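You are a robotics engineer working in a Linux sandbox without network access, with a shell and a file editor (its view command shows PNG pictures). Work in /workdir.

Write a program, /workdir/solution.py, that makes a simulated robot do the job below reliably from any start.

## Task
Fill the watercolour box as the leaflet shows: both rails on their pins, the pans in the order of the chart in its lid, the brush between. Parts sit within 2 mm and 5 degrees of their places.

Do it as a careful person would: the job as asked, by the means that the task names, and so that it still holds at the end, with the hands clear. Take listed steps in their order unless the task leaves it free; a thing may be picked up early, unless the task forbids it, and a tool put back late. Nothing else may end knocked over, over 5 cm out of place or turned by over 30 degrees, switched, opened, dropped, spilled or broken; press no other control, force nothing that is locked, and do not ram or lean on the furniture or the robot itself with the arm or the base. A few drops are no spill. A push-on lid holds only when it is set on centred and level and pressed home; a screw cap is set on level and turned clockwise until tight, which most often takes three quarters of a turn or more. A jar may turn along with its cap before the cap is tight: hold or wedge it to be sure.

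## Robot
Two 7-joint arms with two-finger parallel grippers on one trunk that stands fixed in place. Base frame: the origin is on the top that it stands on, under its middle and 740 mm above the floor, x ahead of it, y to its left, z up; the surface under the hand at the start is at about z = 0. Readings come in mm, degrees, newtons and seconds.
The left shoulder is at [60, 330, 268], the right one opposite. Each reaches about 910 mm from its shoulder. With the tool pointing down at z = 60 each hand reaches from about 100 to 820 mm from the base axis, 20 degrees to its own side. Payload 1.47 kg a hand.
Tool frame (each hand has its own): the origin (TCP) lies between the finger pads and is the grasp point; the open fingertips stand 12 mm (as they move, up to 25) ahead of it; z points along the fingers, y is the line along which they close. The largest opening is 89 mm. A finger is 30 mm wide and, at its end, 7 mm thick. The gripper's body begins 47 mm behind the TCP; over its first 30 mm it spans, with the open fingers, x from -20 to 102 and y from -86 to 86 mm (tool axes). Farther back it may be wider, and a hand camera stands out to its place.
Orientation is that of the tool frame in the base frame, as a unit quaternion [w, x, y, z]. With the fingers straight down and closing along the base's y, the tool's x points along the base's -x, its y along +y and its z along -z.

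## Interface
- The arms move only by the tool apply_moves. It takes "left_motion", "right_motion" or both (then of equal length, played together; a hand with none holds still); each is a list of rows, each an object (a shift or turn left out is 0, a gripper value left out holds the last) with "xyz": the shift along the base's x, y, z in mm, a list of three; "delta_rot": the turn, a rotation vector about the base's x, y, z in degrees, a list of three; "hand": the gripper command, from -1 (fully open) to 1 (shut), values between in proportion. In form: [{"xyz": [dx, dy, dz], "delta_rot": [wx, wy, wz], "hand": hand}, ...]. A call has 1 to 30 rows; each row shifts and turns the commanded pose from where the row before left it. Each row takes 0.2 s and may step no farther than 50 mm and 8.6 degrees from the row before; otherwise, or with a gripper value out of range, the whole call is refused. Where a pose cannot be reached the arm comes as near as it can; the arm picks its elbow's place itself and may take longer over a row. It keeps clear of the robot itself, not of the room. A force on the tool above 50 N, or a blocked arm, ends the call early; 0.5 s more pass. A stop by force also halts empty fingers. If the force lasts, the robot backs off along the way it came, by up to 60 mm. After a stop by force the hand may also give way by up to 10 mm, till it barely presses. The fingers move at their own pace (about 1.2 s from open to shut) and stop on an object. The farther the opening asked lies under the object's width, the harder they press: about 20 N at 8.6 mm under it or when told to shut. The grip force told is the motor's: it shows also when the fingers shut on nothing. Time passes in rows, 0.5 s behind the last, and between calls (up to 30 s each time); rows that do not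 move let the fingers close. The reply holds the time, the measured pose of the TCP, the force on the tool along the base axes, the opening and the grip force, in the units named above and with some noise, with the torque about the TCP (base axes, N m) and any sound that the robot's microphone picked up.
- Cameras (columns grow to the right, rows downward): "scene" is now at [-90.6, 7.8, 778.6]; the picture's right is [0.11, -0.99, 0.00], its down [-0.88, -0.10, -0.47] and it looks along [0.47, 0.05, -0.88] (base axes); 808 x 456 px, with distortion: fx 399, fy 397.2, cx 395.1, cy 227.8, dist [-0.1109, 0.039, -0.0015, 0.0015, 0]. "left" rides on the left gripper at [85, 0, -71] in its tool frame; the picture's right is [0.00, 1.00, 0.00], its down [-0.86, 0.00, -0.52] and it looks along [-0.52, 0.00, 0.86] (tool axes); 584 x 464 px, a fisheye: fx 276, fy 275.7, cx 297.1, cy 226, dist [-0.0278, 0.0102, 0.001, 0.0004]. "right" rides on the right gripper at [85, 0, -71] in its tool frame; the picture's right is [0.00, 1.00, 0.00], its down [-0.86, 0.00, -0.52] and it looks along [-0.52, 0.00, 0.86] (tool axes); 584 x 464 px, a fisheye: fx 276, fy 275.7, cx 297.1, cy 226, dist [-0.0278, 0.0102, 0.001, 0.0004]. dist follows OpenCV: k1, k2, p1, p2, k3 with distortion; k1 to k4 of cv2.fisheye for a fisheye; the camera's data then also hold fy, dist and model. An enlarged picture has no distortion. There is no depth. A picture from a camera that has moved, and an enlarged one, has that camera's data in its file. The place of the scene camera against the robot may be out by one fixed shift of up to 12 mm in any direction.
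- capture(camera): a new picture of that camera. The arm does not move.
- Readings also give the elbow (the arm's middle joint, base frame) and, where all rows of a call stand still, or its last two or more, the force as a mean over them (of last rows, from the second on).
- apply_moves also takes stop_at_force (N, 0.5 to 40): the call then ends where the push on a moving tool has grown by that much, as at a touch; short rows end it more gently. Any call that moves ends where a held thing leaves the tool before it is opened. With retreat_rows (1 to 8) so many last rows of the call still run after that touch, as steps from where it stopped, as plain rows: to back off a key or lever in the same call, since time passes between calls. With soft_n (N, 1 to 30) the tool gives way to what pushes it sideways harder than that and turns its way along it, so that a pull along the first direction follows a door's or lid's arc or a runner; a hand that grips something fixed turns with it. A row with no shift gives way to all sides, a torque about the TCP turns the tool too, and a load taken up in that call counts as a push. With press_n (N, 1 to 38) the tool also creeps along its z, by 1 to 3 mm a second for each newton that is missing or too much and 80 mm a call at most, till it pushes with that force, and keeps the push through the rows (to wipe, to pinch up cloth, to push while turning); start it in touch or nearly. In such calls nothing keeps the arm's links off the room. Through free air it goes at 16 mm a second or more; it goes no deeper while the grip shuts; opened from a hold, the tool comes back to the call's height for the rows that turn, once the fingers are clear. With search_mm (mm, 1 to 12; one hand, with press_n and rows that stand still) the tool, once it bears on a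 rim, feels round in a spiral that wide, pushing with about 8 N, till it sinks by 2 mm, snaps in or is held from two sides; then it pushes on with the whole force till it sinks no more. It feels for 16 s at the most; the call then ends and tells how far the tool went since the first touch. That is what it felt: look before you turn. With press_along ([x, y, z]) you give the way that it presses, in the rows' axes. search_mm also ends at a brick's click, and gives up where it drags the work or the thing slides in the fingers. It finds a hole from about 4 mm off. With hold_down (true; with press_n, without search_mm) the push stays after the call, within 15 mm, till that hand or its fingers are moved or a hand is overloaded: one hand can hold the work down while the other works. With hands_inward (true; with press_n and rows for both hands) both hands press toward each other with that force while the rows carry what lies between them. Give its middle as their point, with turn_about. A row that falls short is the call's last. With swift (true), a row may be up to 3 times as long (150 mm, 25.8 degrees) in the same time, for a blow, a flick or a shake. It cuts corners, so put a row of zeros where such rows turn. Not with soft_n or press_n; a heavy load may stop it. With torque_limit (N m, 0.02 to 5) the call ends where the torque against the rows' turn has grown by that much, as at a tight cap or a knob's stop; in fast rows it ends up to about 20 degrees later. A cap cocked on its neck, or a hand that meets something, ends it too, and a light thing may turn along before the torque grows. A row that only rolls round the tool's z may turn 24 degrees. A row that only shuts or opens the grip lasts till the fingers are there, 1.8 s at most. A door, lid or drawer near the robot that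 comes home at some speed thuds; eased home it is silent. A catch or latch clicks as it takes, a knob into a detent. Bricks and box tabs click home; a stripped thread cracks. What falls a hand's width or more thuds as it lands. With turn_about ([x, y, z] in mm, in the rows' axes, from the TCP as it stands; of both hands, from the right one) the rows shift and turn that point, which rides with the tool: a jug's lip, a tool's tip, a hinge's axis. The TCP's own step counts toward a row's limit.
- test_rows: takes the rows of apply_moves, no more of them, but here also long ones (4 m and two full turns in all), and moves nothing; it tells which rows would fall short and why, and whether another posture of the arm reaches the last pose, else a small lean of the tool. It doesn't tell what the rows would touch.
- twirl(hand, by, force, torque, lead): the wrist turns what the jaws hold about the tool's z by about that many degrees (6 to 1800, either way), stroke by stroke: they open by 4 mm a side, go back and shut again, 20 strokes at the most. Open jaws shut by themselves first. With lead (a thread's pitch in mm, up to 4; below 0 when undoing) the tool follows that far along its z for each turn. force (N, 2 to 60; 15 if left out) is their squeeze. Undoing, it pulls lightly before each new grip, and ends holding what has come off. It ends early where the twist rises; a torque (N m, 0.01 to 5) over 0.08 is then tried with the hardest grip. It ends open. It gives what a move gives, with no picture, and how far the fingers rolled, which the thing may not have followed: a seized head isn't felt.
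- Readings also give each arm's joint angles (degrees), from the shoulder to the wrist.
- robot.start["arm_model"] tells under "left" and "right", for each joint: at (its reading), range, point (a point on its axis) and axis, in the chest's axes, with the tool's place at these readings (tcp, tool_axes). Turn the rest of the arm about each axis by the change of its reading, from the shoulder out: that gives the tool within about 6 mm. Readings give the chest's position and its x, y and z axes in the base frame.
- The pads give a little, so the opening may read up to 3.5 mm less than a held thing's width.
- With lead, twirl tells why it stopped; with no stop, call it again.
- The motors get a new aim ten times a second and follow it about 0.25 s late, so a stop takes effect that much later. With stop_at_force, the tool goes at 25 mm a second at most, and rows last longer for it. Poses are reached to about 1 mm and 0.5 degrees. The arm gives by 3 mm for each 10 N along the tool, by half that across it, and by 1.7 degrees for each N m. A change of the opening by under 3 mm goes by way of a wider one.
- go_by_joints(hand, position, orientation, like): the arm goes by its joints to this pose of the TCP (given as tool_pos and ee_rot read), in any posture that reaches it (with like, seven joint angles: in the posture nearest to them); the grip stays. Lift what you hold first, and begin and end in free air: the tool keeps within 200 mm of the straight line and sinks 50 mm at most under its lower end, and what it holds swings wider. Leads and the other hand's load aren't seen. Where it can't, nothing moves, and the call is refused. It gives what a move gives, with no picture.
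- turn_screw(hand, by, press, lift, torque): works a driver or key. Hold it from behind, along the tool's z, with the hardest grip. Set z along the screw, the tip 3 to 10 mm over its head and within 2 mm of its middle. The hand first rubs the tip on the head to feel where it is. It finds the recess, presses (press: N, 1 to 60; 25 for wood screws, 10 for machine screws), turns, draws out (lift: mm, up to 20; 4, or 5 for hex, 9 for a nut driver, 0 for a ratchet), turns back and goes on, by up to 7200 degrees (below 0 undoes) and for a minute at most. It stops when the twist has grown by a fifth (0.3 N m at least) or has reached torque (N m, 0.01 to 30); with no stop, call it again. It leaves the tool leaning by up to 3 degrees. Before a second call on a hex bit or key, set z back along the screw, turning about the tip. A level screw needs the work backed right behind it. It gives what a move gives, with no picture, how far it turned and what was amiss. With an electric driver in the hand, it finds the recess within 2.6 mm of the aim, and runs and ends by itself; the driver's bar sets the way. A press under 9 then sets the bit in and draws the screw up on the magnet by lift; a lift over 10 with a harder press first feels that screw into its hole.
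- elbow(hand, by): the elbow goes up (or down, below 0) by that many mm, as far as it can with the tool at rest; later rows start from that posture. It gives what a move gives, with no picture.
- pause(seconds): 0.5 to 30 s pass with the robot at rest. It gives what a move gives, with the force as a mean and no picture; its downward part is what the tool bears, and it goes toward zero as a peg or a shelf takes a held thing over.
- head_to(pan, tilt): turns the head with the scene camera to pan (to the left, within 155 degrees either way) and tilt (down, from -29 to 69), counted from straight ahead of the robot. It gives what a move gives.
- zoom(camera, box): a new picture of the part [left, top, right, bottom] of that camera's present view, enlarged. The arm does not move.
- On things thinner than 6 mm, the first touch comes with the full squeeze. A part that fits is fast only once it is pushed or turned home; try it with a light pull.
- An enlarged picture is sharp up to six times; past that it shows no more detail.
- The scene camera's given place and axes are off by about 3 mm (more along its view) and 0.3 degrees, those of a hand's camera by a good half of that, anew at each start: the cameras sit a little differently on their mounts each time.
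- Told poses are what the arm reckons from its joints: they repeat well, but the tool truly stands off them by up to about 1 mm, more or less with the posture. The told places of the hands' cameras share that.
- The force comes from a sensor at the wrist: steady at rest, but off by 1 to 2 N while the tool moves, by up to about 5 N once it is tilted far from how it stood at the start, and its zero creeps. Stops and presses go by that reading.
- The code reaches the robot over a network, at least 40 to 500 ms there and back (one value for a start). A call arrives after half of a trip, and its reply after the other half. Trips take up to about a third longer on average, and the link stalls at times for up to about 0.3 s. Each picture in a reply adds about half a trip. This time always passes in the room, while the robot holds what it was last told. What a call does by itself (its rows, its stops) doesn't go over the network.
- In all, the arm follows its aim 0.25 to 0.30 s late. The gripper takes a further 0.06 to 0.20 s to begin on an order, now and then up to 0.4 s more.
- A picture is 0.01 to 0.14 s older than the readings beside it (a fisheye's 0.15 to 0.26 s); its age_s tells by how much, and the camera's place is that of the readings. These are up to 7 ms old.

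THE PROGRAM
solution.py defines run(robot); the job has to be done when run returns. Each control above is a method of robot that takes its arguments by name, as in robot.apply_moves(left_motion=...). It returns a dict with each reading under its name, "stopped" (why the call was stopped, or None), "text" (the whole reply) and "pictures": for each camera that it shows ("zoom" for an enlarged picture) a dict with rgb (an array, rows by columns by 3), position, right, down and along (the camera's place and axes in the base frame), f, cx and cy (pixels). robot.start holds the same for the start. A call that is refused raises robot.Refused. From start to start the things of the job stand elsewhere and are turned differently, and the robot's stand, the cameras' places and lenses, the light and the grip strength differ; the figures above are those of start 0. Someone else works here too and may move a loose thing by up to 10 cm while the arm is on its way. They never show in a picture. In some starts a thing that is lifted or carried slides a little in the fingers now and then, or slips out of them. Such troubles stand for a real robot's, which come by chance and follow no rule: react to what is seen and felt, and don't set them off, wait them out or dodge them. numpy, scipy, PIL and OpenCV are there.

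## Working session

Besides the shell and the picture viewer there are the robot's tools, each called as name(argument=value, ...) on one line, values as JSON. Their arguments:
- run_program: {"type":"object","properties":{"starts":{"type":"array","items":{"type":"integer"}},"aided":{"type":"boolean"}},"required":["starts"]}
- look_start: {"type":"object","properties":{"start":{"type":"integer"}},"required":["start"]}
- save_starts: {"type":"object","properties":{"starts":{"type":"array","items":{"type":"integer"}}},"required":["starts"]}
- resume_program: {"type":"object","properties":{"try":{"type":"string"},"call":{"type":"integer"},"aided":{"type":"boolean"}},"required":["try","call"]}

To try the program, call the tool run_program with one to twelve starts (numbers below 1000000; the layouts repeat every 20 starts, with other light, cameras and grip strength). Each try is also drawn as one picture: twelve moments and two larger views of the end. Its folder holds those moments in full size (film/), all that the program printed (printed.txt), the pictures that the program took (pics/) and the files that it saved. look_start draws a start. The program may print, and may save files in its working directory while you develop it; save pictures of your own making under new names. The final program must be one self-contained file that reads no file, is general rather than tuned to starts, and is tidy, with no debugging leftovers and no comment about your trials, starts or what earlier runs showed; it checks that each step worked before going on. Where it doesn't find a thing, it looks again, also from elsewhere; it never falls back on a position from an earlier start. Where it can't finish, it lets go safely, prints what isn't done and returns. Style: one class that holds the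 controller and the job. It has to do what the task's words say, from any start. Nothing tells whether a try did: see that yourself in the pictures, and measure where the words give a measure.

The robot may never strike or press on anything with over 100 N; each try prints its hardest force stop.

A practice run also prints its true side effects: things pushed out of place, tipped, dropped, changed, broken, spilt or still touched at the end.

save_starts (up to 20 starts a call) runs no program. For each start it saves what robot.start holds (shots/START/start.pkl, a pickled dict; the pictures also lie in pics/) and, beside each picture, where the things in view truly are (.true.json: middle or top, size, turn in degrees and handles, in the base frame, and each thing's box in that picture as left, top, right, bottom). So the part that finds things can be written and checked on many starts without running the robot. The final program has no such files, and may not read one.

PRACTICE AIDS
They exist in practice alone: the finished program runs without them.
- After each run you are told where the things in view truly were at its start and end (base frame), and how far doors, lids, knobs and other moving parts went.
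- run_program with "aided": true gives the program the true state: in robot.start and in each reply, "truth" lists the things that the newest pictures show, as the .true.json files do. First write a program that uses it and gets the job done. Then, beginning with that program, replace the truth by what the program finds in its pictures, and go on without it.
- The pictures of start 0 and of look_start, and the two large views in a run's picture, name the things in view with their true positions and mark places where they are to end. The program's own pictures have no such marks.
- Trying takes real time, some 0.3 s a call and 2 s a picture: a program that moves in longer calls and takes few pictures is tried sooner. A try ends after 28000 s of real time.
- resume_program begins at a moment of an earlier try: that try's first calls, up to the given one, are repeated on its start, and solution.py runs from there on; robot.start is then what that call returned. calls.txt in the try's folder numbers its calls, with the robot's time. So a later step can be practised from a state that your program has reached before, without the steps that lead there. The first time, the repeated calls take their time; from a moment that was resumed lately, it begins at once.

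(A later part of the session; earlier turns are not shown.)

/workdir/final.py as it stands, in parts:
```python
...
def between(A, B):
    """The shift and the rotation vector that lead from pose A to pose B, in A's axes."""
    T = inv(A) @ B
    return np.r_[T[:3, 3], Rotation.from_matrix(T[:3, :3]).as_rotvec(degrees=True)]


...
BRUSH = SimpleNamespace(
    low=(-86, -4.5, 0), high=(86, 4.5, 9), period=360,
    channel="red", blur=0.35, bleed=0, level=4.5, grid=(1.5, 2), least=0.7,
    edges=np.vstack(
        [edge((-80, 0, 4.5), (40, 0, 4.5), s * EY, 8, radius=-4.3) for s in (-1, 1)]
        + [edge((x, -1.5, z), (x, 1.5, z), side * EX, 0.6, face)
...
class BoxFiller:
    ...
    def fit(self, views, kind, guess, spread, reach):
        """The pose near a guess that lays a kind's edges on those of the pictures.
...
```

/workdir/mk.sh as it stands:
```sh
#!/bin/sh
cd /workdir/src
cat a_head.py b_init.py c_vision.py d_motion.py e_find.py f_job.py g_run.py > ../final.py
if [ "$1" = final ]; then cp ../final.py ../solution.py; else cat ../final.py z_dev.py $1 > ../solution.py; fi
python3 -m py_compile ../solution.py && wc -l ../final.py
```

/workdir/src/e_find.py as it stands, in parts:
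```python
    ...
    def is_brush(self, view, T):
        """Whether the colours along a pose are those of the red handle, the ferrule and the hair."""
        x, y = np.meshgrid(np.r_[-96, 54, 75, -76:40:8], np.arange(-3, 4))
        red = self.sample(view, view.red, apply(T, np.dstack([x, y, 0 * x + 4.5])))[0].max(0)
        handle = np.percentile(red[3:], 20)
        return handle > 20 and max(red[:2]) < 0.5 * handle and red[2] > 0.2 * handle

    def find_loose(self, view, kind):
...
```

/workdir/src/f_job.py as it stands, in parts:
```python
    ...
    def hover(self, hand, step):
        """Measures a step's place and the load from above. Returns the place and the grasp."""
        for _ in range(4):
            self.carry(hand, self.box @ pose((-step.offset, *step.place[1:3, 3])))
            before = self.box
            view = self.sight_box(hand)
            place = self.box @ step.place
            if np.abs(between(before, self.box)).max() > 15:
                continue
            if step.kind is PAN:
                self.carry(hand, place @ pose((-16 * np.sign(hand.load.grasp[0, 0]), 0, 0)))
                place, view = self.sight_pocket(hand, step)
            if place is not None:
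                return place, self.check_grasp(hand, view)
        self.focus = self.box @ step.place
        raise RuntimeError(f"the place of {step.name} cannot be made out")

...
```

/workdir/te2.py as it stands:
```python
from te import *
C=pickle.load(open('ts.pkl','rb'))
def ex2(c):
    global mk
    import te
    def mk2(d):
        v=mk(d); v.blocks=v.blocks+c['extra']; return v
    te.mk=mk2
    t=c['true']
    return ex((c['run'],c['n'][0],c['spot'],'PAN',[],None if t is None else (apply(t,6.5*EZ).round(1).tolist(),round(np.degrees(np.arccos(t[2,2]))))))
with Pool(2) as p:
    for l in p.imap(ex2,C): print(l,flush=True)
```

```bash
cd /workdir; python3 - <<'E'
p='src/e_find.py'; t=open(p).read()
t=t.replace('''        """Whether the colours along a pose are those of the red handle, the ferrule and the hair."""''','''        """Whether a pose has the brush's outline, and the colours of its red handle, ferrule and hair."""''')
t=t.replace('''        return handle > 20 and max(red[:2]) < 0.5 * handle and red[2] > 0.2 * handle
''','''        return (handle > 20 and max(red[:2]) < 0.5 * handle and red[2] > 0.2 * handle
                and self.fit([view], BRUSH, T, (3, 3, 8, 0.01, 2, 3), 3).share > 0.6)
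''')
open(p,'w').write(t)
p='src/f_job.py'; t=open(p).read()
t=t.replace("if np.abs(between(before, self.box)).max() > 15:","if np.abs(between(before, self.box)).max() > 4:")
t=t.replace('''        """Measures a step's place and the load from above. Returns the place and the grasp."""
        for _ in range(4):''','''        """Measures a step's place and the load from above, anew if the box has moved. Returns both poses."""
        for _ in range(5):''')
open(p,'w').write(t)
E
./mk.sh; cp te2.out te2_old.out; time python3 te2.py > te2.out; paste -d'\n' te2_old.out te2.out | cut -c1-190 | head -90
```

```text
1162 ../final.py
023 3 true ([303.6, 213.3, 6.1], 180) -> [303.63 213.3    6.07] yaw -87 tilt 180 [(0.91, 160), (0.91, 160), (0.91, 160)] 13s
023 3 true ([303.6, 213.3, 6.1], 180) -> [303.66 213.32   6.07] yaw 93 tilt 179 [(0.93, 164), (0.93, 164), (0.93, 164)] 16s
023 6 true ([214.0, 131.6, 6.4], 179) -> [214.05 131.6    6.36] yaw 59 tilt 180 [(0.89, 156), (0.89, 156), (0.89, 156)] 14s
023 6 true ([214.0, 131.6, 6.4], 179) -> [214.02 131.65   6.35] yaw 59 tilt 179 [(0.93, 164), (0.93, 164), (0.93, 164)] 16s
023 9 true ([213.9, 33.7, 16.0], 90) -> [213.83  33.65  15.96] yaw -21 tilt 90 [(0.96, 144), (0.96, 144), (0.96, 144)] 13s
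023 9 true ([213.9, 33.7, 16.0], 90) -> [213.84  33.65  15.79] yaw 169 tilt 90 [(0.95, 142), (0.95, 142), (0.94, 141)] 16s
023 12 true ([326.0, -68.8, 6.7], 180) -> [325.97 -68.82   6.65] yaw 77 tilt 180 [(0.88, 148), (0.88, 148), (0.88, 148)] 13s
023 12 true ([326.0, -68.8, 6.7], 180) -> [325.98 -68.79   6.62] yaw 77 tilt 180 [(0.94, 158), (0.94, 158), (0.94, 158)] 15s
023 15 true ([248.5, 0.3, 17.8], 33) -> [248.53   0.27  18.08] yaw -112 tilt 35 [(0.96, 221), (0.96, 221), (0.96, 221)] 14s
023 15 true ([248.5, 0.3, 17.8], 33) -> [248.48   0.23  18.02] yaw 68 tilt 35 [(0.95, 220), (0.95, 220), (0.95, 220)] 15s
023 18 true ([329.9, 75.0, 18.5], 180) -> [329.93  74.96  18.56] yaw 87 tilt 180 [(0.85, 153), (0.85, 153), (0.85, 153)] 13s
023 18 true ([329.9, 75.0, 18.5], 180) -> [329.91  74.97  18.51] yaw 87 tilt 180 [(0.89, 159), (0.89, 159), (0.89, 159)] 16s
023 21 true ([306.6, 71.5, 13.9], 90) -> [330.6   75.07  18.6 ] yaw 87 tilt 180 [(0.94, 152), (0.94, 152), (0.94, 152)] 14s
023 21 true ([306.6, 71.5, 13.9], 90) -> [306.65  71.55  13.97] yaw -2 tilt 90 [(0.81, 187), (0.81, 187), (0.81, 187)] 17s
023 24 true ([380.7, 23.6, 16.9], 27) -> [380.65  23.6   16.94] yaw 77 tilt 27 [(0.99, 208), (0.99, 208), (0.99, 208)] 13s
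023 24 true ([380.7, 23.6, 16.9], 27) -> [380.65  23.6   16.94] yaw 77 tilt 27 [(0.99, 208), (0.99, 208), (0.99, 208)] 18s
024 3 true ([269.3, -51.1, 16.2], 41) -> [269.32 -51.06  16.25] yaw -74 tilt 41 [(0.92, 239), (0.92, 239), (0.92, 239)] 14s
024 3 true ([269.3, -51.1, 16.2], 41) -> [269.36 -51.04  16.27] yaw 106 tilt 41 [(0.93, 240), (0.92, 238), (0.92, 238)] 18s
024 6 true ([266.9, 15.8, 18.3], 0) -> [266.94  15.8   18.34] yaw -93 tilt 0 [(0.96, 200), (0.96, 200), (0.96, 200)] 13s
024 6 true ([266.9, 15.8, 18.3], 0) -> [266.93  15.8   18.33] yaw 87 tilt 0 [(0.96, 200), (0.96, 200), (0.96, 200)] 18s
024 9 true ([178.5, 8.8, 9.5], 90) -> [178.53   8.81   9.56] yaw -177 tilt 90 [(0.83, 138), (0.83, 138), (0.83, 138)] 13s
024 9 true ([178.5, 8.8, 9.5], 90) -> [178.49   8.8    9.63] yaw -177 tilt 90 [(0.87, 144), (0.87, 144), (0.87, 144)] 18s
024 12 true ([235.0, 140.8, 6.4], 1) -> [234.97 140.79   6.44] yaw -87 tilt 1 [(0.98, 203), (0.98, 203), (0.97, 201)] 14s
024 12 true ([235.0, 140.8, 6.4], 1) -> [234.96 140.76   6.41] yaw -87 tilt 0 [(0.93, 193), (0.93, 193), (0.93, 193)] 19s
024 15 true ([324.6, -4.4, 17.4], 31) -> [324.59  -4.39  17.42] yaw 3 tilt 31 [(0.97, 194), (0.97, 194), (0.97, 194)] 13s
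024 15 true ([324.6, -4.4, 17.4], 31) -> [324.59  -4.39  17.43] yaw 3 tilt 31 [(0.97, 194), (0.97, 194), (0.97, 194)] 18s
024 18 true ([234.7, 64.5, 18.3], 19) -> [234.54  64.68  17.95] yaw 105 tilt 17 [(0.94, 205), (0.93, 204), (0.93, 203)] 14s
024 18 true ([234.7, 64.5, 18.3], 19) -> [234.46  64.66  17.84] yaw 105 tilt 16 [(0.95, 207), (0.95, 207), (0.95, 207)] 21s
024 21 true ([293.6, 42.4, 19.8], 90) -> [293.62  42.43  19.84] yaw -86 tilt 90 [(0.87, 154), (0.87, 154), (0.87, 154)] 14s
024 21 true ([293.6, 42.4, 19.8], 90) -> [293.62  42.43  19.84] yaw -86 tilt 90 [(0.87, 154), (0.87, 154), (0.87, 154)] 17s
024 24 true ([225.0, -51.6, 16.5], 25) -> [225.06 -51.56  16.52] yaw -92 tilt 25 [(0.88, 193), (0.88, 193), (0.88, 193)] 15s
024 24 true ([225.0, -51.6, 16.5], 25) -> [225.02 -51.61  16.63] yaw 88 tilt 24 [(0.94, 205), (0.93, 204), (0.93, 204)] 19s
025 3 true ([275.3, -48.8, 10.1], 90) -> [275.3  -48.81  10.14] yaw -113 tilt 90 [(0.91, 188), (0.91, 188), (0.91, 188)] 14s
025 3 true ([275.3, -48.8, 10.1], 90) -> [275.3  -48.81  10.15] yaw -113 tilt 90 [(0.92, 189), (0.92, 189), (0.92, 189)] 18s
025 6 true ([296.4, 35.8, 26.5], 0) -> [296.41  35.78  26.49] yaw 68 tilt 0 [(1.0, 208), (1.0, 208), (1.0, 208)] 14s
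025 6 true ([296.4, 35.8, 26.5], 0) -> [296.41  35.78  26.49] yaw 68 tilt 0 [(1.0, 208), (1.0, 208), (1.0, 208)] 18s
025 9 true ([193.4, 20.6, 6.5], 179) -> [193.41  20.6    6.52] yaw -1 tilt 180 [(0.76, 133), (0.76, 133), (0.76, 133)] 14s
025 9 true ([193.4, 20.6, 6.5], 179) -> [193.28  20.56   6.69] yaw -1 tilt 180 [(0.86, 152), (0.86, 152), (0.86, 152)] 17s
025 12 true ([331.1, -60.9, 6.6], 179) -> [331.06 -60.9    6.65] yaw 16 tilt 180 [(0.87, 160), (0.87, 160), (0.87, 160)] 14s
025 12 true ([331.1, -60.9, 6.6], 179) -> [331.05 -60.87   6.66] yaw -164 tilt 179 [(0.92, 169), (0.92, 169), (0.92, 169)] 17s
025 15 true ([281.1, 196.8, 6.5], 179) -> [281.07 196.75   6.46] yaw 101 tilt 180 [(0.81, 158), (0.81, 158), (0.81, 158)] 15s
025 15 true ([281.1, 196.8, 6.5], 179) -> [281.06 196.75   6.48] yaw 101 tilt 180 [(0.85, 164), (0.85, 164), (0.85, 164)] 17s
025 18 true ([322.4, 77.2, 21.3], 96) -> [322.38  77.14  21.25] yaw -71 tilt 95 [(0.86, 184), (0.85, 183), (0.85, 183)] 14s
025 18 true ([322.4, 77.2, 21.3], 96) -> [322.38  77.15  21.27] yaw -71 tilt 95 [(0.86, 185), (0.86, 185), (0.86, 184)] 17s
025 21 true ([189.8, 99.7, 6.1], 180) -> [189.81  99.73   6.15] yaw 86 tilt 180 [(0.74, 133), (0.74, 133), (0.74, 133)] 15s
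025 21 true ([189.8, 99.7, 6.1], 180) -> [189.82  99.72   6.1 ] yaw 86 tilt 179 [(0.82, 147), (0.82, 147), (0.82, 147)] 17s
025 24 true ([263.4, 90.2, 18.2], 0) -> [263.45  90.25  18.2 ] yaw 96 tilt 0 [(1.0, 207), (1.0, 207), (1.0, 207)] 14s
025 24 true ([263.4, 90.2, 18.2], 0) -> [263.45  90.25  18.2 ] yaw 96 tilt 0 [(1.0, 208), (1.0, 208), (1.0, 208)] 17s
025 27 true ([252.9, -14.6, 18.0], 31) -> [252.86 -14.63  17.99] yaw -107 tilt 31 [(0.86, 206), (0.86, 206), (0.86, 206)] 15s
025 27 true ([252.9, -14.6, 18.0], 31) -> [252.88 -14.63  17.97] yaw -107 tilt 31 [(0.9, 214), (0.9, 214), (0.9, 214)] 17s
026_start10 26 true ([352.2, -153.3, 6.5], 0) -> [ 352.61 -153.19    6.8 ] yaw 78 tilt 0 [(1.0, 188), (1.0, 188), (1.0, 188)] 14s
026_start10 26 true ([352.2, -153.3, 6.5], 0) -> [ 352.63 -153.22    6.86] yaw -102 tilt 0 [(0.99, 187), (0.99, 187), (0.99, 187)] 17s
026_start3 89 true ([370.5, -138.0, 6.5], 0) -> [ 370.92 -137.89    5.87] yaw -69 tilt 0 [(0.98, 225), (0.98, 225), (0.98, 225)] 16s
026_start3 89 true ([370.5, -138.0, 6.5], 0) -> [ 370.92 -137.89    5.87] yaw -69 tilt 0 [(0.98, 225), (0.98, 225), (0.98, 225)] 18s
026_start6 20 true ([150.0, 0.0, 6.5], 0) -> [150.52  -0.63   6.94] yaw -6 tilt 0 [(0.97, 195), (0.97, 195), (0.97, 195)] 14s
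026_start6 20 true ([150.0, 0.0, 6.5], 0) -> [150.51  -0.63   6.91] yaw -6 tilt 0 [(0.97, 194), (0.97, 194), (0.97, 194)] 17s
026_start6 36 true ([150.0, 0.0, 6.5], 0) -> [150.35  -0.4    5.97] yaw -6 tilt 0 [(0.97, 195), (0.87, 174), (0.86, 172)] 14s
026_start6 36 true ([150.0, 0.0, 6.5], 0) -> [150.46  -0.44   5.99] yaw 174 tilt 2 [(0.85, 170), (0.84, 168), (0.84, 168)] 18s
026_start3 64 true ([150.3, 19.5, 6.5], 0) -> [150.57  19.01   6.07] yaw 97 tilt 1 [(0.91, 190), (0.91, 190), (0.91, 190)] 14s
026_start3 64 true ([150.3, 19.5, 6.5], 0) -> [150.57  19.01   6.07] yaw 97 tilt 1 [(0.91, 190), (0.91, 190), (0.91, 190)] 18s
026_start1 23 true ([356.0, 344.0, 6.5], 0) -> [356.34 344.16   7.01] yaw 98 tilt 1 [(0.96, 192), (0.95, 191), (0.95, 191)] 14s
026_start1 23 true ([356.0, 344.0, 6.5], 0) -> [356.33 344.16   7.01] yaw 98 tilt 0 [(0.96, 193), (0.96, 193), (0.96, 193)] 17s
026_start6 23 true ([379.0, -98.0, 6.5], 0) -> [378.86 -98.47   6.48] yaw 152 tilt 0 [(1.0, 222), (1.0, 222), (1.0, 222)] 13s
026_start6 23 true ([379.0, -98.0, 6.5], 0) -> [378.86 -98.47   6.47] yaw -28 tilt 0 [(1.0, 222), (1.0, 222), (1.0, 222)] 17s
026_start3 86 true None -> None [(0.66, 107), (0.63, 107), (0.55, 121)] 14s
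026_start3 86 true None -> None [(0.63, 108), (0.64, 105), (0.54, 119)] 18s
026_start3 92 true None -> None [(0.41, 92), (0.46, 83), (0.45, 82)] 14s
026_start3 92 true None -> None [(0.45, 82), (0.45, 82), (0.42, 77)] 17s
026_start3 99 true None -> None [(0.67, 113), (0.65, 110), (0.64, 112)] 15s
026_start3 99 true None -> None [(0.65, 114), (0.64, 111), (0.55, 120)] 18s
026_start3 115 true None -> None [(0.4, 89), (0.43, 76), (0.38, 79)] 15s
026_start3 115 true None -> None [(0.48, 86), (0.39, 88), (0.38, 84)] 18s
026_start3 125 true None -> [ 370.42 -138.71    5.53] yaw -69 tilt 0 [(0.96, 199), (0.96, 199), (0.96, 199)] 16s
026_start3 125 true None -> [ 370.26 -138.82    5.72] yaw -69 tilt 0 [(0.98, 204), (0.98, 204), (0.98, 204)] 18s
026_start3 141 true None -> None [(0.41, 92), (0.39, 82), (0.39, 78)] 15s
026_start3 141 true None -> None [(0.42, 93), (0.4, 84), (0.4, 79)] 19s
026_start7 78 true None -> None [(0.48, 109), (0.48, 104), (0.48, 101)] 16s
026_start7 78 true None -> None [(0.48, 102), (0.47, 103), (0.51, 86)] 18s
026_start7 81 true None -> None [(0.58, 129), (0.6, 101), (0.59, 100)] 16s
026_start7 81 true None -> None [(0.65, 143), (0.58, 102), (0.51, 114)] 18s
026_start7 87 true None -> None [(0.5, 99), (0.45, 79), (0.4, 75)] 16s
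026_start7 87 true None -> None [(0.45, 81), (0.44, 76), (0.38, 81)] 18s
026_start6 94 true None -> None [(0.42, 94), (0.45, 80), (0.44, 80)] 15s
026_start6 94 true None -> None [(0.45, 80), (0.44, 80), (0.43, 79)] 16s
026_start6 149 true None -> [150.46  -0.63   5.58] yaw 175 tilt 1 [(0.86, 172), (0.75, 167), (0.74, 166)] 15s
026_start6 149 true None -> [150.69  -0.54   5.95] yaw 174 tilt 3 [(0.76, 168), (0.76, 168), (0.75, 168)] 16s
026_start1 20 true None -> None [(0.56, 112), (0.55, 110), (0.52, 87)] 15s
026_start1 20 true None -> None [(0.58, 117), (0.56, 111), (0.55, 93)] 15s
real	6m29.109s
user	12m35.360s
sys	0m0.355s
```

```bash
cd /workdir; tail -n +46 te2.out | cut -c1-170; for d in runs/031*; do echo $d $(tail -n 2 $d/printed.txt | cut -c1-60); done; ./mk.sh x_drop.py
```

```text
runs/031_start20 Not done: pan 9, pan 10, pan 11, pan 12, brush calls 956 real 2610 done 10
runs/031_start21 The box is filled. calls 1190 real 2724 done 15
runs/031_start22 Not done: pan 3, pan 4, pan 5, pan 6, pan 7, pan 8, pan 9, p calls 690 real 2512 done 4
runs/031_start23 Not done: pan 4, pan 5, pan 6, pan 7, pan 8, pan 9, pan 10, calls 350 real 650 done 5
runs/031_start24 The box is filled. calls 1329 real 3248 done 15
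runs/031_start25 The box is filled. calls 969 real 2254 done 15
runs/031_start26 Trouble: the right arm fell short Trouble: the right arm fell short
runs/031_start28 The box is filled. calls 1068 real 2427 done 15
runs/031_start29 The box is filled. calls 1142 real 2653 done 15
runs/031_start33 Trouble: dropped on purpose Trouble: the right arm fell short
runs/031_start34 The box is filled. calls 1343 real 2903 done 15
runs/031_start35 Not done: pan 12, brush calls 1382 real 3641 done 13
1162 ../final.py
```

run_program(starts=[20,22,23,26,33,35,37,38], aided=true)

```text
start 20: the program ran to its end; ended at 2596 s after 1235 calls; force stops 0; side effects: none; picture: runs/034_start20/film.png
truly, at the start (base frame, mm): watercolour box middle [308.0, 77.0, 10.0], turned -101.0 degrees; pan rail middle [435.0, 263.0, 4.0], turned -90.0 degrees; pan rail middle [437.0, -171.0, 4.0], turned -93.0 degrees; yellow paint pan middle [333.0, 311.0, 7.0], turned -85.0 degrees; orange paint pan middle [358.0, -72.0, 7.0], turned -117.0 degrees; red paint pan middle [306.0, -177.0, 7.0], turned -115.0 degrees; pink paint pan middle [167.0, 141.0, 7.0], turned -117.0 degrees; purple paint pan middle [374.0, 262.0, 7.0], turned -176.0 degrees; blue paint pan middle [147.0, 19.0, 7.0], turned -78.0 degrees; teal paint pan middle [210.0, -150.0, 7.0], turned -114.0 degrees; green paint pan middle [305.0, 253.0, 7.0], turned -62.0 degrees; beige paint pan middle [224.0, 227.0, 7.0], turned -97.0 degrees; brown paint pan middle [285.0, -128.0, 7.0], turned -84.0 degrees; grey paint pan middle [280.0, 304.0, 7.0], turned -64.0 degrees; black paint pan middle [377.0, -179.0, 7.0], turned -53.0 degrees; travel brush middle [497.0, 236.0, 17.0], turned -101.0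 degrees
truly, at the end (base frame, mm): watercolour box middle [308.0, 77.0, 10.0], turned -101.0 degrees; pan rail middle [278.0, 83.0, 8.0], turned -101.0 degrees; pan rail middle [338.0, 72.0, 8.0], turned -101.0 degrees; yellow paint pan middle [349.0, 129.0, 14.0], turned -101.0 degrees; orange paint pan middle [345.0, 106.0, 14.0], turned -101.0 degrees; red paint pan middle [340.0, 83.0, 14.0], turned -101.0 degrees; pink paint pan middle [336.0, 61.0, 14.0], turned -101.0 degrees; purple paint pan middle [331.0, 37.0, 14.0], turned -101.0 degrees; blue paint pan middle [327.0, 14.0, 14.0], turned -101.0 degrees; teal paint pan middle [289.0, 140.0, 14.0], turned -101.0 degrees; green paint pan middle [285.0, 117.0, 14.0], turned -101.0 degrees; beige paint pan middle [280.0, 94.0, 14.0], turned -101.0 degrees; brown paint pan middle [276.0, 71.0, 14.0], turned -101.0 degrees; grey paint pan middle [272.0, 48.0, 14.0], turned -101.0 degrees; black paint pan middle [268.0, 25.0, 14.0], turned -101.0 degrees; travel brush middle [308.0, 77.0, 17.0], turned -101.0 degrees
Trouble: dropped on purpose
Trouble: dropped on purpose
Trouble: dropped on purpose
Trouble: dropped on purpose
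Trouble: dropped on purpose
Trouble: dropped on purpose
Trouble: dropped on purpose
Trouble: dropped on purpose
Trouble: dropped on purpose
The box is filled.
calls 1235 real 2956 done 15 MB 248 cpu 504

start 22: the program ran to its end; ended at 2275 s after 1229 calls; force stops 0; side effects: none; picture: runs/034_start22/film.png
truly, at the start (base frame, mm): watercolour box middle [267.0, 33.0, 10.0], turned -87.0 degrees; pan rail middle [431.0, 265.0, 4.0], turned -88.0 degrees; pan rail middle [476.0, -165.0, 4.0], turned -91.0 degrees; yellow paint pan middle [318.0, 285.0, 7.0], turned -77.0 degrees; orange paint pan middle [401.0, -116.0, 7.0], turned -109.0 degrees; red paint pan middle [180.0, -178.0, 7.0], turned -94.0 degrees; pink paint pan middle [233.0, 193.0, 7.0], turned -73.0 degrees; purple paint pan middle [371.0, 303.0, 7.0], turned -160.0 degrees; blue paint pan middle [224.0, -116.0, 7.0], turned -90.0 degrees; teal paint pan middle [121.0, -73.0, 7.0], turned -75.0 degrees; green paint pan middle [288.0, 160.0, 7.0], turned -83.0 degrees; beige paint pan middle [311.0, 240.0, 7.0], turned -104.0 degrees; brown paint pan middle [304.0, -127.0, 7.0], turned -101.0 degrees; grey paint pan middle [147.0, 272.0, 7.0], turned -66.0 degrees; black paint pan middle [280.0, -221.0, 7.0], turned -81.0 degrees; travel brush middle [490.0, 280.0, 17.0], turned -95.0 degrees
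truly, at the end (base frame, mm): watercolour box middle [268.0, 34.0, 10.0], turned -87.0 degrees; pan rail middle [298.0, 35.0, 8.0], turned -87.0 degrees; pan rail middle [237.0, 33.0, 8.0], turned -87.0 degrees; yellow paint pan middle [295.0, 93.0, 14.0], turned -87.0 degrees; orange paint pan middle [296.0, 70.0, 14.0], turned -87.0 degrees; red paint pan middle [297.0, 47.0, 14.0], turned -87.0 degrees; pink paint pan middle [299.0, 23.0, 14.0], turned -87.0 degrees; purple paint pan middle [300.0, 0.0, 14.0], turned 93.0 degrees; blue paint pan middle [301.0, -24.0, 14.0], turned -87.0 degrees; teal paint pan middle [235.0, 92.0, 14.0], turned -87.0 degrees; green paint pan middle [236.0, 68.0, 14.0], turned 93.0 degrees; beige paint pan middle [237.0, 44.0, 14.0], turned -87.0 degrees; brown paint pan middle [238.0, 21.0, 14.0], turned -87.0 degrees; grey paint pan middle [239.0, -3.0, 14.0], turned -87.0 degrees; black paint pan middle [240.0, -26.0, 14.0], turned -87.0 degrees; travel brush middle [268.0, 33.0, 17.0], turned -87.0 degrees
Trouble: dropped on purpose
Trouble: dropped on purpose
Trouble: dropped on purpose
Trouble: a thing is no longer where it was seen
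Trouble: dropped on purpose
Trouble: dropped on purpose
Trouble: dropped on purpose
Trouble: dropped on purpose
Trouble: dropped on purpose
Trouble: dropped on purpose
Trouble: dropped on purpose
The box is filled.
calls 1229 real 2778 done 15 MB 245 cpu 478

start 23: the program ran to its end; ended at 2809 s after 1549 calls; force stops 0; side effects: none; picture: runs/034_start23/film.png
truly, at the start (base frame, mm): watercolour box middle [276.0, 44.0, 10.0], turned -83.0 degrees; pan rail middle [435.0, 263.0, 4.0], turned -90.0 degrees; pan rail middle [454.0, -144.0, 4.0], turned -108.0 degrees; yellow paint pan middle [321.0, 270.0, 7.0], turned -96.0 degrees; orange paint pan middle [364.0, -97.0, 7.0], turned -92.0 degrees; red paint pan middle [366.0, -205.0, 7.0], turned -85.0 degrees; pink paint pan middle [142.0, 146.0, 7.0], turned -57.0 degrees; purple paint pan middle [301.0, 316.0, 7.0], turned 158.0 degrees; blue paint pan middle [195.0, -113.0, 7.0], turned -95.0 degrees; teal paint pan middle [176.0, -157.0, 7.0], turned 22.0 degrees; green paint pan middle [357.0, 202.0, 7.0], turned -121.0 degrees; beige paint pan middle [276.0, 196.0, 7.0], turned -86.0 degrees; brown paint pan middle [279.0, -129.0, 7.0], turned -83.0 degrees; grey paint pan middle [163.0, 229.0, 7.0], turned -117.0 degrees; black paint pan middle [371.0, -138.0, 7.0], turned -69.0 degrees; travel brush middle [499.0, 248.0, 17.0], turned -85.0 degrees
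truly, at the end (base frame, mm): watercolour box middle [278.0, 44.0, 10.0], turned -83.0 degrees; pan rail middle [248.0, 41.0, 8.0], turned -83.0 degrees; pan rail middle [309.0, 48.0, 8.0], turned -83.0 degrees; yellow paint pan middle [302.0, 106.0, 14.0], turned -83.0 degrees; orange paint pan middle [304.0, 83.0, 14.0], turned 97.0 degrees; red paint pan middle [307.0, 60.0, 14.0], turned -83.0 degrees; pink paint pan middle [310.0, 37.0, 14.0], turned -83.0 degrees; purple paint pan middle [313.0, 13.0, 14.0], turned 97.0 degrees; blue paint pan middle [316.0, -10.0, 14.0], turned -83.0 degrees; teal paint pan middle [241.0, 99.0, 14.0], turned -83.0 degrees; green paint pan middle [244.0, 75.0, 14.0], turned -83.0 degrees; beige paint pan middle [247.0, 52.0, 14.0], turned -83.0 degrees; brown paint pan middle [250.0, 29.0, 14.0], turned -83.0 degrees; grey paint pan middle [252.0, 6.0, 14.0], turned 97.0 degrees; black paint pan middle [256.0, -18.0, 14.0], turned -83.0 degrees; travel brush middle [278.0, 45.0, 17.0], turned -83.0 degrees
Trouble: dropped on purpose
Trouble: the part is not in the fingers
Trouble: a thing is no longer where it was seen
Trouble: dropped on purpose
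Trouble: dropped on purpose
Trouble: dropped on purpose
Trouble: dropped on purpose
Trouble: dropped on purpose
Trouble: the part is not in the fingers
Trouble: the part is not in the fingers
Trouble: dropped on purpose
Trouble: dropped on purpose
Trouble: dropped on purpose
Trouble: the part is not in the fingers
The box is filled.
calls 1549 real 3343 done 15 MB 253 cpu 678

start 26: the program ran to its end; ended at 3089 s after 1533 calls; force stops 0; side effects: none; picture: runs/034_start26/film.png
truly, at the start (base frame, mm): watercolour box middle [288.0, 54.0, 10.0], turned -95.0 degrees; pan rail middle [420.0, 281.0, 4.0], turned -94.0 degrees; pan rail middle [442.0, -172.0, 4.0], turned -83.0 degrees; yellow paint pan middle [164.0, 200.0, 7.0], turned 140.0 degrees; orange paint pan middle [379.0, -98.0, 7.0], turned 152.0 degrees; red paint pan middle [177.0, -158.0, 7.0], turned -92.0 degrees; pink paint pan middle [145.0, 90.0, 7.0], turned -34.0 degrees; purple paint pan middle [298.0, 267.0, 7.0], turned -57.0 degrees; blue paint pan middle [209.0, -82.0, 7.0], turned -31.0 degrees; teal paint pan middle [298.0, -149.0, 7.0], turned -105.0 degrees; green paint pan middle [355.0, 240.0, 7.0], turned -97.0 degrees; beige paint pan middle [233.0, 222.0, 7.0], turned -88.0 degrees; brown paint pan middle [322.0, -86.0, 7.0], turned -108.0 degrees; grey paint pan middle [175.0, 275.0, 7.0], turned -130.0 degrees; black paint pan middle [279.0, -209.0, 7.0], turned -125.0 degrees; travel brush middle [496.0, 230.0, 17.0], turned -92.0 degrees
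truly, at the end (base frame, mm): watercolour box middle [287.0, 47.0, 10.0], turned -94.0 degrees; pan rail middle [317.0, 45.0, 8.0], turned -94.0 degrees; pan rail middle [256.0, 49.0, 8.0], turned -94.0 degrees; yellow paint pan middle [321.0, 103.0, 14.0], turned -94.0 degrees; orange paint pan middle [319.0, 80.0, 14.0], turned 86.0 degrees; red paint pan middle [318.0, 57.0, 14.0], turned -94.0 degrees; pink paint pan middle [317.0, 33.0, 14.0], turned -94.0 degrees; purple paint pan middle [314.0, 10.0, 14.0], turned 85.0 degrees; blue paint pan middle [313.0, -13.0, 14.0], turned 86.0 degrees; teal paint pan middle [260.0, 107.0, 14.0], turned -94.0 degrees; green paint pan middle [259.0, 83.0, 14.0], turned -94.0 degrees; beige paint pan middle [257.0, 60.0, 14.0], turned -94.0 degrees; brown paint pan middle [256.0, 37.0, 14.0], turned -94.0 degrees; grey paint pan middle [253.0, 13.0, 14.0], turned -94.0 degrees; black paint pan middle [252.0, -9.0, 14.0], turned -94.0 degrees; travel brush middle [287.0, 47.0, 17.0], turned -94.0 degrees
Trouble: dropped on purpose
Trouble: dropped on purpose
Trouble: dropped on purpose
Trouble: dropped on purpose
Trouble: dropped on purpose
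Trouble: the part is not in the fingers
Trouble: the part is not in the fingers
Trouble: the part is not in the fingers
Trouble: the part is not in the fingers
Trouble: the part is not in the fingers
Trouble: dropped on purpose
Trouble: the part is not in the fingers
Trouble: dropped on purpose
Trouble: dropped on purpose
Trouble: dropped on purpose
Trouble: dropped on purpose
Trouble: the part is not in the fingers
The box is filled.
calls 1533 real 3571 done 15 MB 246 cpu 663

start 33: the program ran to its end; ended at 1837 s after 1011 calls; force stops 0; side effects: none; picture: runs/034_start33/film.png
truly, at the start (base frame, mm): watercolour box middle [263.0, 83.0, 10.0], turned -90.0 degrees; pan rail middle [435.0, 264.0, 4.0], turned -90.0 degrees; pan rail middle [461.0, -136.0, 4.0], turned -88.0 degrees; yellow paint pan middle [342.0, 323.0, 7.0], turned 13.0 degrees; orange paint pan middle [374.0, -107.0, 7.0], turned -84.0 degrees; red paint pan middle [192.0, -57.0, 7.0], turned -62.0 degrees; pink paint pan middle [163.0, 227.0, 7.0], turned -87.0 degrees; purple paint pan middle [271.0, 333.0, 7.0], turned -117.0 degrees; blue paint pan middle [129.0, -71.0, 7.0], turned 9.0 degrees; teal paint pan middle [209.0, -199.0, 7.0], turned 174.0 degrees; green paint pan middle [357.0, 259.0, 7.0], turned -105.0 degrees; beige paint pan middle [255.0, 222.0, 7.0], turned 102.0 degrees; brown paint pan middle [290.0, -80.0, 7.0], turned -87.0 degrees; grey paint pan middle [153.0, 153.0, 7.0], turned -126.0 degrees; black paint pan middle [299.0, -199.0, 7.0], turned -113.0 degrees; travel brush middle [493.0, 259.0, 17.0], turned -101.0 degrees
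truly, at the end (base frame, mm): watercolour box middle [263.0, 83.0, 10.0], turned -90.0 degrees; pan rail middle [233.0, 82.0, 8.0], turned -90.0 degrees; pan rail middle [294.0, 82.0, 8.0], turned -90.0 degrees; yellow paint pan middle [294.0, 140.0, 14.0], turned 90.0 degrees; orange paint pan middle [293.0, 117.0, 14.0], turned -90.0 degrees; red paint pan middle [294.0, 94.0, 14.0], turned 90.0 degrees; pink paint pan middle [294.0, 71.0, 14.0], turned -90.0 degrees; purple paint pan middle [294.0, 47.0, 14.0], turned 90.0 degrees; blue paint pan middle [294.0, 24.0, 14.0], turned 90.0 degrees; teal paint pan middle [233.0, 141.0, 14.0], turned 90.0 degrees; green paint pan middle [233.0, 117.0, 14.0], turned 90.0 degrees; beige paint pan middle [233.0, 94.0, 14.0], turned 90.0 degrees; brown paint pan middle [233.0, 71.0, 14.0], turned -90.0 degrees; grey paint pan middle [233.0, 47.0, 14.0], turned -90.0 degrees; black paint pan middle [233.0, 24.0, 14.0], turned -90.0 degrees; travel brush middle [263.0, 83.0, 17.0], turned -90.0 degrees
Trouble: dropped on purpose
Trouble: dropped on purpose
Trouble: pan 3 is not in sight
Trouble: dropped on purpose
Trouble: dropped on purpose
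Trouble: dropped on purpose
Trouble: dropped on purpose
The box is filled.
calls 1011 real 2354 done 15 MB 243 cpu 401

start 35: the program ran to its end; ended at 2435 s after 1152 calls; force stops 0; side effects: none; picture: runs/034_start35/film.png
truly, at the start (base frame, mm): watercolour box middle [288.0, 59.0, 10.0], turned -97.0 degrees; pan rail middle [430.0, 244.0, 4.0], turned -79.0 degrees; pan rail middle [467.0, -159.0, 4.0], turned -94.0 degrees; yellow paint pan middle [303.0, 314.0, 7.0], turned -62.0 degrees; orange paint pan middle [383.0, -90.0, 7.0], turned -81.0 degrees; red paint pan middle [321.0, -173.0, 7.0], turned -100.0 degrees; pink paint pan middle [159.0, 154.0, 7.0], turned -80.0 degrees; purple paint pan middle [357.0, 289.0, 7.0], turned -87.0 degrees; blue paint pan middle [148.0, -95.0, 7.0], turned 174.0 degrees; teal paint pan middle [207.0, -93.0, 7.0], turned -61.0 degrees; green paint pan middle [292.0, 250.0, 7.0], turned -93.0 degrees; beige paint pan middle [361.0, 231.0, 7.0], turned -76.0 degrees; brown paint pan middle [174.0, 14.0, 7.0], turned -64.0 degrees; grey paint pan middle [223.0, 287.0, 7.0], turned -79.0 degrees; black paint pan middle [400.0, -184.0, 7.0], turned -20.0 degrees; travel brush middle [495.0, 289.0, 17.0], turned -90.0 degrees
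truly, at the end (base frame, mm): watercolour box middle [287.0, 64.0, 10.0], turned -96.0 degrees; pan rail middle [317.0, 60.0, 8.0], turned -96.0 degrees; pan rail middle [256.0, 66.0, 8.0], turned -96.0 degrees; yellow paint pan middle [323.0, 118.0, 14.0], turned -96.0 degrees; orange paint pan middle [320.0, 94.0, 14.0], turned -96.0 degrees; red paint pan middle [318.0, 71.0, 14.0], turned -96.0 degrees; pink paint pan middle [315.0, 49.0, 14.0], turned -96.0 degrees; purple paint pan middle [313.0, 25.0, 14.0], turned -96.0 degrees; blue paint pan middle [310.0, 2.0, 14.0], turned 84.0 degrees; teal paint pan middle [262.0, 125.0, 14.0], turned -96.0 degrees; green paint pan middle [260.0, 101.0, 14.0], turned -96.0 degrees; beige paint pan middle [258.0, 78.0, 14.0], turned 84.0 degrees; brown paint pan middle [255.0, 54.0, 14.0], turned 84.0 degrees; grey paint pan middle [253.0, 31.0, 14.0], turned -97.0 degrees; black paint pan middle [250.0, 8.0, 14.0], turned 83.0 degrees; travel brush middle [287.0, 63.0, 17.0], turned -96.0 degrees
Trouble: dropped on purpose
Trouble: dropped on purpose
Trouble: dropped on purpose
Trouble: dropped on purpose
Trouble: dropped on purpose
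Trouble: dropped on purpose
Trouble: dropped on purpose
Trouble: the fingers met something on the way down
Trouble: dropped on purpose
The box is filled.
calls 1152 real 2760 done 15 MB 244 cpu 455

start 37: the program ran to its end; ended at 2020 s after 1068 calls; force stops 0; side effects: none; picture: runs/034_start37/film.png
truly, at the start (base frame, mm): watercolour box middle [281.0, 53.0, 10.0], turned -93.0 degrees; pan rail middle [440.0, 262.0, 4.0], turned -92.0 degrees; pan rail middle [466.0, -155.0, 4.0], turned -83.0 degrees; yellow paint pan middle [292.0, 314.0, 7.0], turned -88.0 degrees; orange paint pan middle [384.0, -94.0, 7.0], turned -106.0 degrees; red paint pan middle [309.0, -204.0, 7.0], turned -86.0 degrees; pink paint pan middle [233.0, 183.0, 7.0], turned -124.0 degrees; purple paint pan middle [378.0, 281.0, 7.0], turned -78.0 degrees; blue paint pan middle [240.0, -85.0, 7.0], turned -79.0 degrees; teal paint pan middle [318.0, -143.0, 7.0], turned -88.0 degrees; green paint pan middle [341.0, 187.0, 7.0], turned 167.0 degrees; beige paint pan middle [324.0, 241.0, 7.0], turned -61.0 degrees; brown paint pan middle [227.0, -137.0, 7.0], turned -106.0 degrees; grey paint pan middle [158.0, 212.0, 7.0], turned -79.0 degrees; black paint pan middle [296.0, -90.0, 7.0], turned 155.0 degrees; travel brush middle [491.0, 289.0, 17.0], turned -88.0 degrees
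truly, at the end (base frame, mm): watercolour box middle [281.0, 53.0, 10.0], turned -93.0 degrees; pan rail middle [312.0, 51.0, 8.0], turned -93.0 degrees; pan rail middle [251.0, 54.0, 8.0], turned -93.0 degrees; yellow paint pan middle [314.0, 109.0, 14.0], turned -93.0 degrees; orange paint pan middle [313.0, 86.0, 14.0], turned -93.0 degrees; red paint pan middle [313.0, 63.0, 14.0], turned -93.0 degrees; pink paint pan middle [311.0, 39.0, 14.0], turned 87.0 degrees; purple paint pan middle [310.0, 16.0, 14.0], turned -93.0 degrees; blue paint pan middle [309.0, -7.0, 14.0], turned -93.0 degrees; teal paint pan middle [255.0, 112.0, 14.0], turned -92.0 degrees; green paint pan middle [253.0, 89.0, 14.0], turned 87.0 degrees; beige paint pan middle [252.0, 66.0, 14.0], turned -92.0 degrees; brown paint pan middle [251.0, 42.0, 14.0], turned -93.0 degrees; grey paint pan middle [250.0, 18.0, 14.0], turned -93.0 degrees; black paint pan middle [248.0, -5.0, 14.0], turned 88.0 degrees; travel brush middle [281.0, 53.0, 17.0], turned -93.0 degrees
Trouble: dropped on purpose
Trouble: dropped on purpose
Trouble: dropped on purpose
Trouble: dropped on purpose
Trouble: dropped on purpose
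Trouble: dropped on purpose
Trouble: dropped on purpose
Trouble: the part is not in the fingers
The box is filled.
calls 1068 real 2544 done 15 MB 243 cpu 391

start 38: the program ran to its end; ended at 2971 s after 1475 calls; force stops 0; side effects: none; picture: runs/034_start38/film.png
truly, at the start (base frame, mm): watercolour box middle [241.0, 83.0, 10.0], turned -90.0 degrees; pan rail middle [435.0, 264.0, 4.0], turned -90.0 degrees; pan rail middle [447.0, -132.0, 4.0], turned -93.0 degrees; yellow paint pan middle [308.0, 302.0, 7.0], turned -75.0 degrees; orange paint pan middle [307.0, -45.0, 7.0], turned -105.0 degrees; red paint pan middle [301.0, -203.0, 7.0], turned -69.0 degrees; pink paint pan middle [180.0, 217.0, 7.0], turned -107.0 degrees; purple paint pan middle [368.0, 276.0, 7.0], turned -70.0 degrees; blue paint pan middle [116.0, -25.0, 7.0], turned -114.0 degrees; teal paint pan middle [211.0, -83.0, 7.0], turned -63.0 degrees; green paint pan middle [345.0, 226.0, 7.0], turned -87.0 degrees; beige paint pan middle [290.0, 239.0, 7.0], turned 172.0 degrees; brown paint pan middle [310.0, -130.0, 7.0], turned -103.0 degrees; grey paint pan middle [253.0, 333.0, 7.0], turned 136.0 degrees; black paint pan middle [374.0, -123.0, 7.0], turned -55.0 degrees; travel brush middle [496.0, 281.0, 17.0], turned -86.0 degrees
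truly, at the end (base frame, mm): watercolour box middle [241.0, 83.0, 10.0], turned -90.0 degrees; pan rail middle [210.0, 84.0, 8.0], turned -90.0 degrees; pan rail middle [271.0, 83.0, 8.0], turned -90.0 degrees; yellow paint pan middle [272.0, 142.0, 14.0], turned 90.0 degrees; orange paint pan middle [272.0, 118.0, 14.0], turned -90.0 degrees; red paint pan middle [272.0, 95.0, 14.0], turned -90.0 degrees; pink paint pan middle [272.0, 72.0, 14.0], turned -90.0 degrees; purple paint pan middle [271.0, 48.0, 14.0], turned 90.0 degrees; blue paint pan middle [272.0, 25.0, 14.0], turned -90.0 degrees; teal paint pan middle [210.0, 142.0, 14.0], turned -90.0 degrees; green paint pan middle [210.0, 119.0, 14.0], turned -90.0 degrees; beige paint pan middle [210.0, 96.0, 14.0], turned 90.0 degrees; brown paint pan middle [210.0, 72.0, 14.0], turned -90.0 degrees; grey paint pan middle [210.0, 48.0, 14.0], turned -90.0 degrees; black paint pan middle [211.0, 25.0, 14.0], turned -90.0 degrees; travel brush middle [241.0, 83.0, 17.0], turned -90.0 degrees
Trouble: dropped on purpose
Trouble: dropped on purpose
Trouble: dropped on purpose
Trouble: dropped on purpose
Trouble: dropped on purpose
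Trouble: dropped on purpose
Trouble: the part is not in the fingers
Trouble: the part is not in the fingers
Trouble: dropped on purpose
Trouble: dropped on purpose
Trouble: dropped on purpose
Trouble: the part is not in the fingers
Trouble: the part is not in the fingers
Trouble: dropped on purpose
The box is filled.
calls 1475 real 3387 done 15 MB 242 cpu 666
```

```bash
cd /workdir; f() { grep -E "TROUBLE|DROP|plan|TRUTH|examine|STOPPED" runs/$1/log.txt | sed 's/array//g; s/  */ /g; s/\[ /[/g' | cut -c1-${2:-175}; }; f 034_start26 | awk '/DROP pan/{c++} c>=3' | head -64
```

```text
 DROP pan 3 at [44. 3. 13. -40.] call 392
 TROUBLE 393 dropped on purpose
 TRUTH red pain [283 2 14 -5 30]
 examine [281. 1.5 16. -0. ] views [64, 65, 66] -> (([286.5 , 1.41, 7.88, 175.14]), 30.5) [(0.95, 204), (0.95, 204), (0.95, 204)]
 plan pan 3 left RELOCATE cost 424 w 32+10 21s u8 [286.5 1.41 7.88 175.14] tilt 30.5 grip [314. -84. 40. 79. 51. -0.] goal [150. 0. 0. -160.] 0.0 [354. -86. 29. 106. 20. 0.]
 TROUBLE 427 the part is not in the fingers
 examine [279.5 0. 16. -0. ] views [71, 72, 73] -> (([286.34, 0.74, 8.4 , 175.77]), 29.2) [(0.88, 197), (0.88, 197), (0.88, 197)]
 plan pan 3 right RELOCATE cost 286 w 32+10 14s u8 [286.34 0.74 8.4 175.77] tilt 29.2 grip [355. 74. 38. -78. 29. 0.] goal [150. 0. 0. -135.] 0.0 [350. 74. 29. -29. -0. 0.]
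 TROUBLE 462 the part is not in the fingers
 examine [281. -1.5 16. -0. ] views [78, 79, 80] -> (([286.54, -2.46, 7.99, 175.48]), 28.4) [(0.95, 220), (0.95, 220), (0.95, 220)]
 plan pan 3 right RELOCATE cost 388 w 32+10 16s u8 [286.54 -2.46 7.99 175.48] tilt 28.4 grip [344. 83. 40. -88. 48. -0.] goal [150. 0. 0. 160.] 0.0 [355. 86. 29. -106. 20. 0.]
 TROUBLE 497 the part is not in the fingers
 examine [281. -4.5 16. -0. ] views [85, 86, 87] -> (([285.15, -4.32, 7.95, -3.88]), 28.3) [(0.97, 193), (0.97, 193), (0.97, 193)]
 plan pan 3 right RELOCATE cost 459 w 32+10 26s u10 [285.15 -4.32 7.95 -3.88] tilt 28.3 grip [341. 83. 40. 93. -48. -0.] goal [150. 0. 0. -85.] 0.0 [409. 78. 29. 17. -20. 0.]
 TROUBLE 536 the part is not in the fingers
 TRUTH red pain [283 -5 11 -5 0]
 examine [284.2 -4.24 0. -4.71] views [92, 93, 94] -> (([283.12, -5.13, 4.16, 175.35]), 0.3) [(0.96, 192), (0.95, 191), (0.95, 191)]
 plan pan 3 left RELOCATE cost 167 w 20+10 17s u10 [283.12 -5.13 4.16 175.35] tilt 0.3 grip [407. -57. 40. -38. -0. 0.] goal [150. 0. 0. -149.] 0.0 [346. -75. 35. 15. -0. 0.]
 TROUBLE 571 the part is not in the fingers
 examine [282.5 -6. 16. -0. ] views [99, 100, 101] -> (([283.29, -5.79, 3.77, 175.17]), 0.5) [(0.9, 188), (0.9, 188), (0.9, 188)]
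 plan pan 3 right RELOCATE cost 177 w 20+10 42s u10 [283.29 -5.79 3.77 175.17] tilt 0.5 grip [392. 56. 39. 29. 0. 0.] goal [150. 0. 0. 146.] 0.0 [342. 75. 35. -19. -0. 0.]
 TRUTH red pain [150 -1 7 -34 0]
 plan pan 3 right final cost 21 w 32+10 4s u10 [149.28 -0.46 0. -34.33] tilt 0.0 grip [340. 74. 31. 72. -0. -0.] goal [318. 57. 7. -94.] 0.0 [461. 56. 38. 30. -0. 0.]
 TRUTH red pain [318 56 14 -94 0]
 plan pan 4 right final cost 15 w 32+10 3s u10 [144.81 90.15 0. -33.98] tilt 0.0 grip [427. 78. 31. 68. -0. -0.] goal [316. 34. 7. -94.] 0.0 [442. 55. 38. 31. -0. 0.]
 TRUTH pink pai [315 34 14 -94 0]
 plan pan 5 right final cost 33 w 32+10 3s u10 [296.3 268.03 0. 123.17] tilt 0.0 grip [653. 70. 31. -127. 0. 0.] goal [315. 10. 7. -94.] 0.0 [411. 52. 38. 34. -0. 0.]
 DROP pan 5 at [-11. 34. 12. -28.] call 710
 TROUBLE 711 dropped on purpose
 TRUTH purple p [319 52 27 57 0]
 examine [318.5 57. 16. -0. ] views [121, 122, 123] -> (([318.29, 52.55, 19.99, 56.8 ]), 0.0) [(0.98, 192), (0.98, 192), (0.98, 192)]
 plan pan 5 right RELOCATE cost 92 w 20+10 24s u10 [318.29 52.55 19.99 56.8 ] tilt 0.0 grip [462. 56. 52. 91. -0. 0.] goal [150. 60. 0. 21.] 0.0 [400. 77. 32. 34. -0. -0.]
 TRUTH purple p [150 60 7 21 0]
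 plan pan 5 right final cost 18 w 32+10 4s u10 [149.72 59.86 0. -159.18] tilt 0.0 grip [391. 79. 31. -58. -0. 0.] goal [315. 10. 7. -94.] 0.0 [411. 52. 38. 34. -0. 0.]
 TRUTH purple p [314 10 14 85 0]
 plan pan 6 left final cost 30 w 32+10 4s u10 [209.01 -81.49 0. -30.98] tilt 0.0 grip [442. -70. 31. -141. 0. -0.] goal [313. -13. 7. -94.] 0.0 [430. -54. 38. 140. -0. 0.]
 STOPPED 816 stopped in row 9 (left hand): the held thing left the tool; the commanded pose is now the 
 TROUBLE 817 the part is not in the fingers
 TRUTH blue pai [254 -65 7 130 0]
 examine [251. -64.5 16. -0. ] views [137, 138, 139] -> (([253.47, -65.03, -0.41, -49.73]), 0.3) [(1.0, 207), (1.0, 207), (1.0, 207)]
 plan pan 6 left RELOCATE cost 136 w 20+10 17s u10 [253.58 -64.32 0. -49.5 ] tilt 0.0 grip [446. -67. 29. -73. -0. 0.] goal [150. -60. 0. -69.] 0.0 [404. -80. 29. -79. -0. 0.]
 TRUTH blue pai [151 -60 7 111 0]
 plan pan 6 left final cost 21 w 32+10 3s u10 [150.98 -60.04 0. -69.18] tilt 0.0 grip [405. -77. 31. 8. -0. 0.] goal [313. -13. 7. -94.] 0.0 [430. -54. 38. -40. -0. 0.]
 TRUTH blue pai [312 -13 14 86 0]
 plan pan 7 right final cost 21 w 32+10 3s u10 [298.73 -148.86 0. -105.47] tilt 0.0 grip [300. 37. 31. 37. -0. 0.] goal [261. 107. 7. -94.] 0.0 [481. 65. 38. 21. -0. 0.]
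 DROP pan 7 at [49. -8. 18. -5.] call 918
 TROUBLE 919 dropped on purpose
 TRUTH teal pai [278 -2 17 -93 28]
 examine [282.5 -3. 16. -0. ] views [152, 153, 154] -> (([274.42, -2.6 , 10.39, -93.18]), 27.6) [(0.95, 212), (0.95, 212), (0.95, 212)]
 plan pan 7 left RELOCATE cost 140 w 20+10 15s u10 [274.42 -2.6 10.39 -93.18] tilt 27.6 grip [468. -47. 48. 44. -28. -0.] goal [150. 0. 0. -69.] 0.0 [345. -79. 29. 99. 0. 0.]
 TRUTH teal pai [151 -1 7 -70 0]
 plan pan 7 right final cost 19 w 32+10 3s u10 [149.97 -0.14 0. -69.7 ] tilt 0.0 grip [342. 75. 31. 36. -0. 0.] goal [260. 108. 7. -94.] 0.0 [482. 65. 38. 21. -0. 0.]
 TRUTH teal pai [261 107 14 -94 0]
 plan pan 8 right final cost 24 w 32+10 2s u10 [354.11 240.57 0. -96.73] tilt 0.0 grip [624. 62. 31. 21. -0. 0.] goal [259. 85. 7. -94.] 0.0 [442. 63. 38. 23. -0. 0.]
 DROP pan 8 at [-53. -34. 8. -0.] call 1022
 TROUBLE 1023 dropped on purpose
 TRUTH green pa [259 83 20 178 90]
 examine [270.5 87. 16. -0. ] views [168, 169, 170] -> (([258.46, 90.05, 19.47, -91.58]), 89.9) [(0.89, 173), (0.89, 173), (0.89, 173)]
 plan pan 8 right RELOCATE cost 214 w 13+10 15s u10 [258.46 90.05 19.47 -91.58] tilt 89.9 grip [475. 60. 52. -62. -9. 0.] goal [144. 78. 10. 21.] 90.0 [413. 77. 41. 34. -0. 0.
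 TRUTH green pa [150 80 10 20 90]
 examine [147.5 81. 16. -0. ] views [175, 176, 177] -> (([143.93, 78.18, 10.34, -159.47]), 89.7) [(0.85, 155), (0.85, 155), (0.85, 155)]
 plan pan 8 left RELOCATE cost 166 w 32+10 10s u10 [143.93 78.18 10.34 -159.47] tilt 89.7 grip [298. -42. 34. 63. -30. 0.] goal [158. 88. 3. 46.] 15.0 [253. -24. 32. -110. 45.
 TRUTH green pa [159 88 7 -134 0]
 plan pan 8 right final cost 15 w 32+10 3s u10 [158.11 87.86 0. -133.67] tilt 0.0 grip [413. 78. 31. -32. -0. 0.] goal [259. 85. 7. -94.] 0.0 [442. 63. 38. 23. -0. 0.]
```

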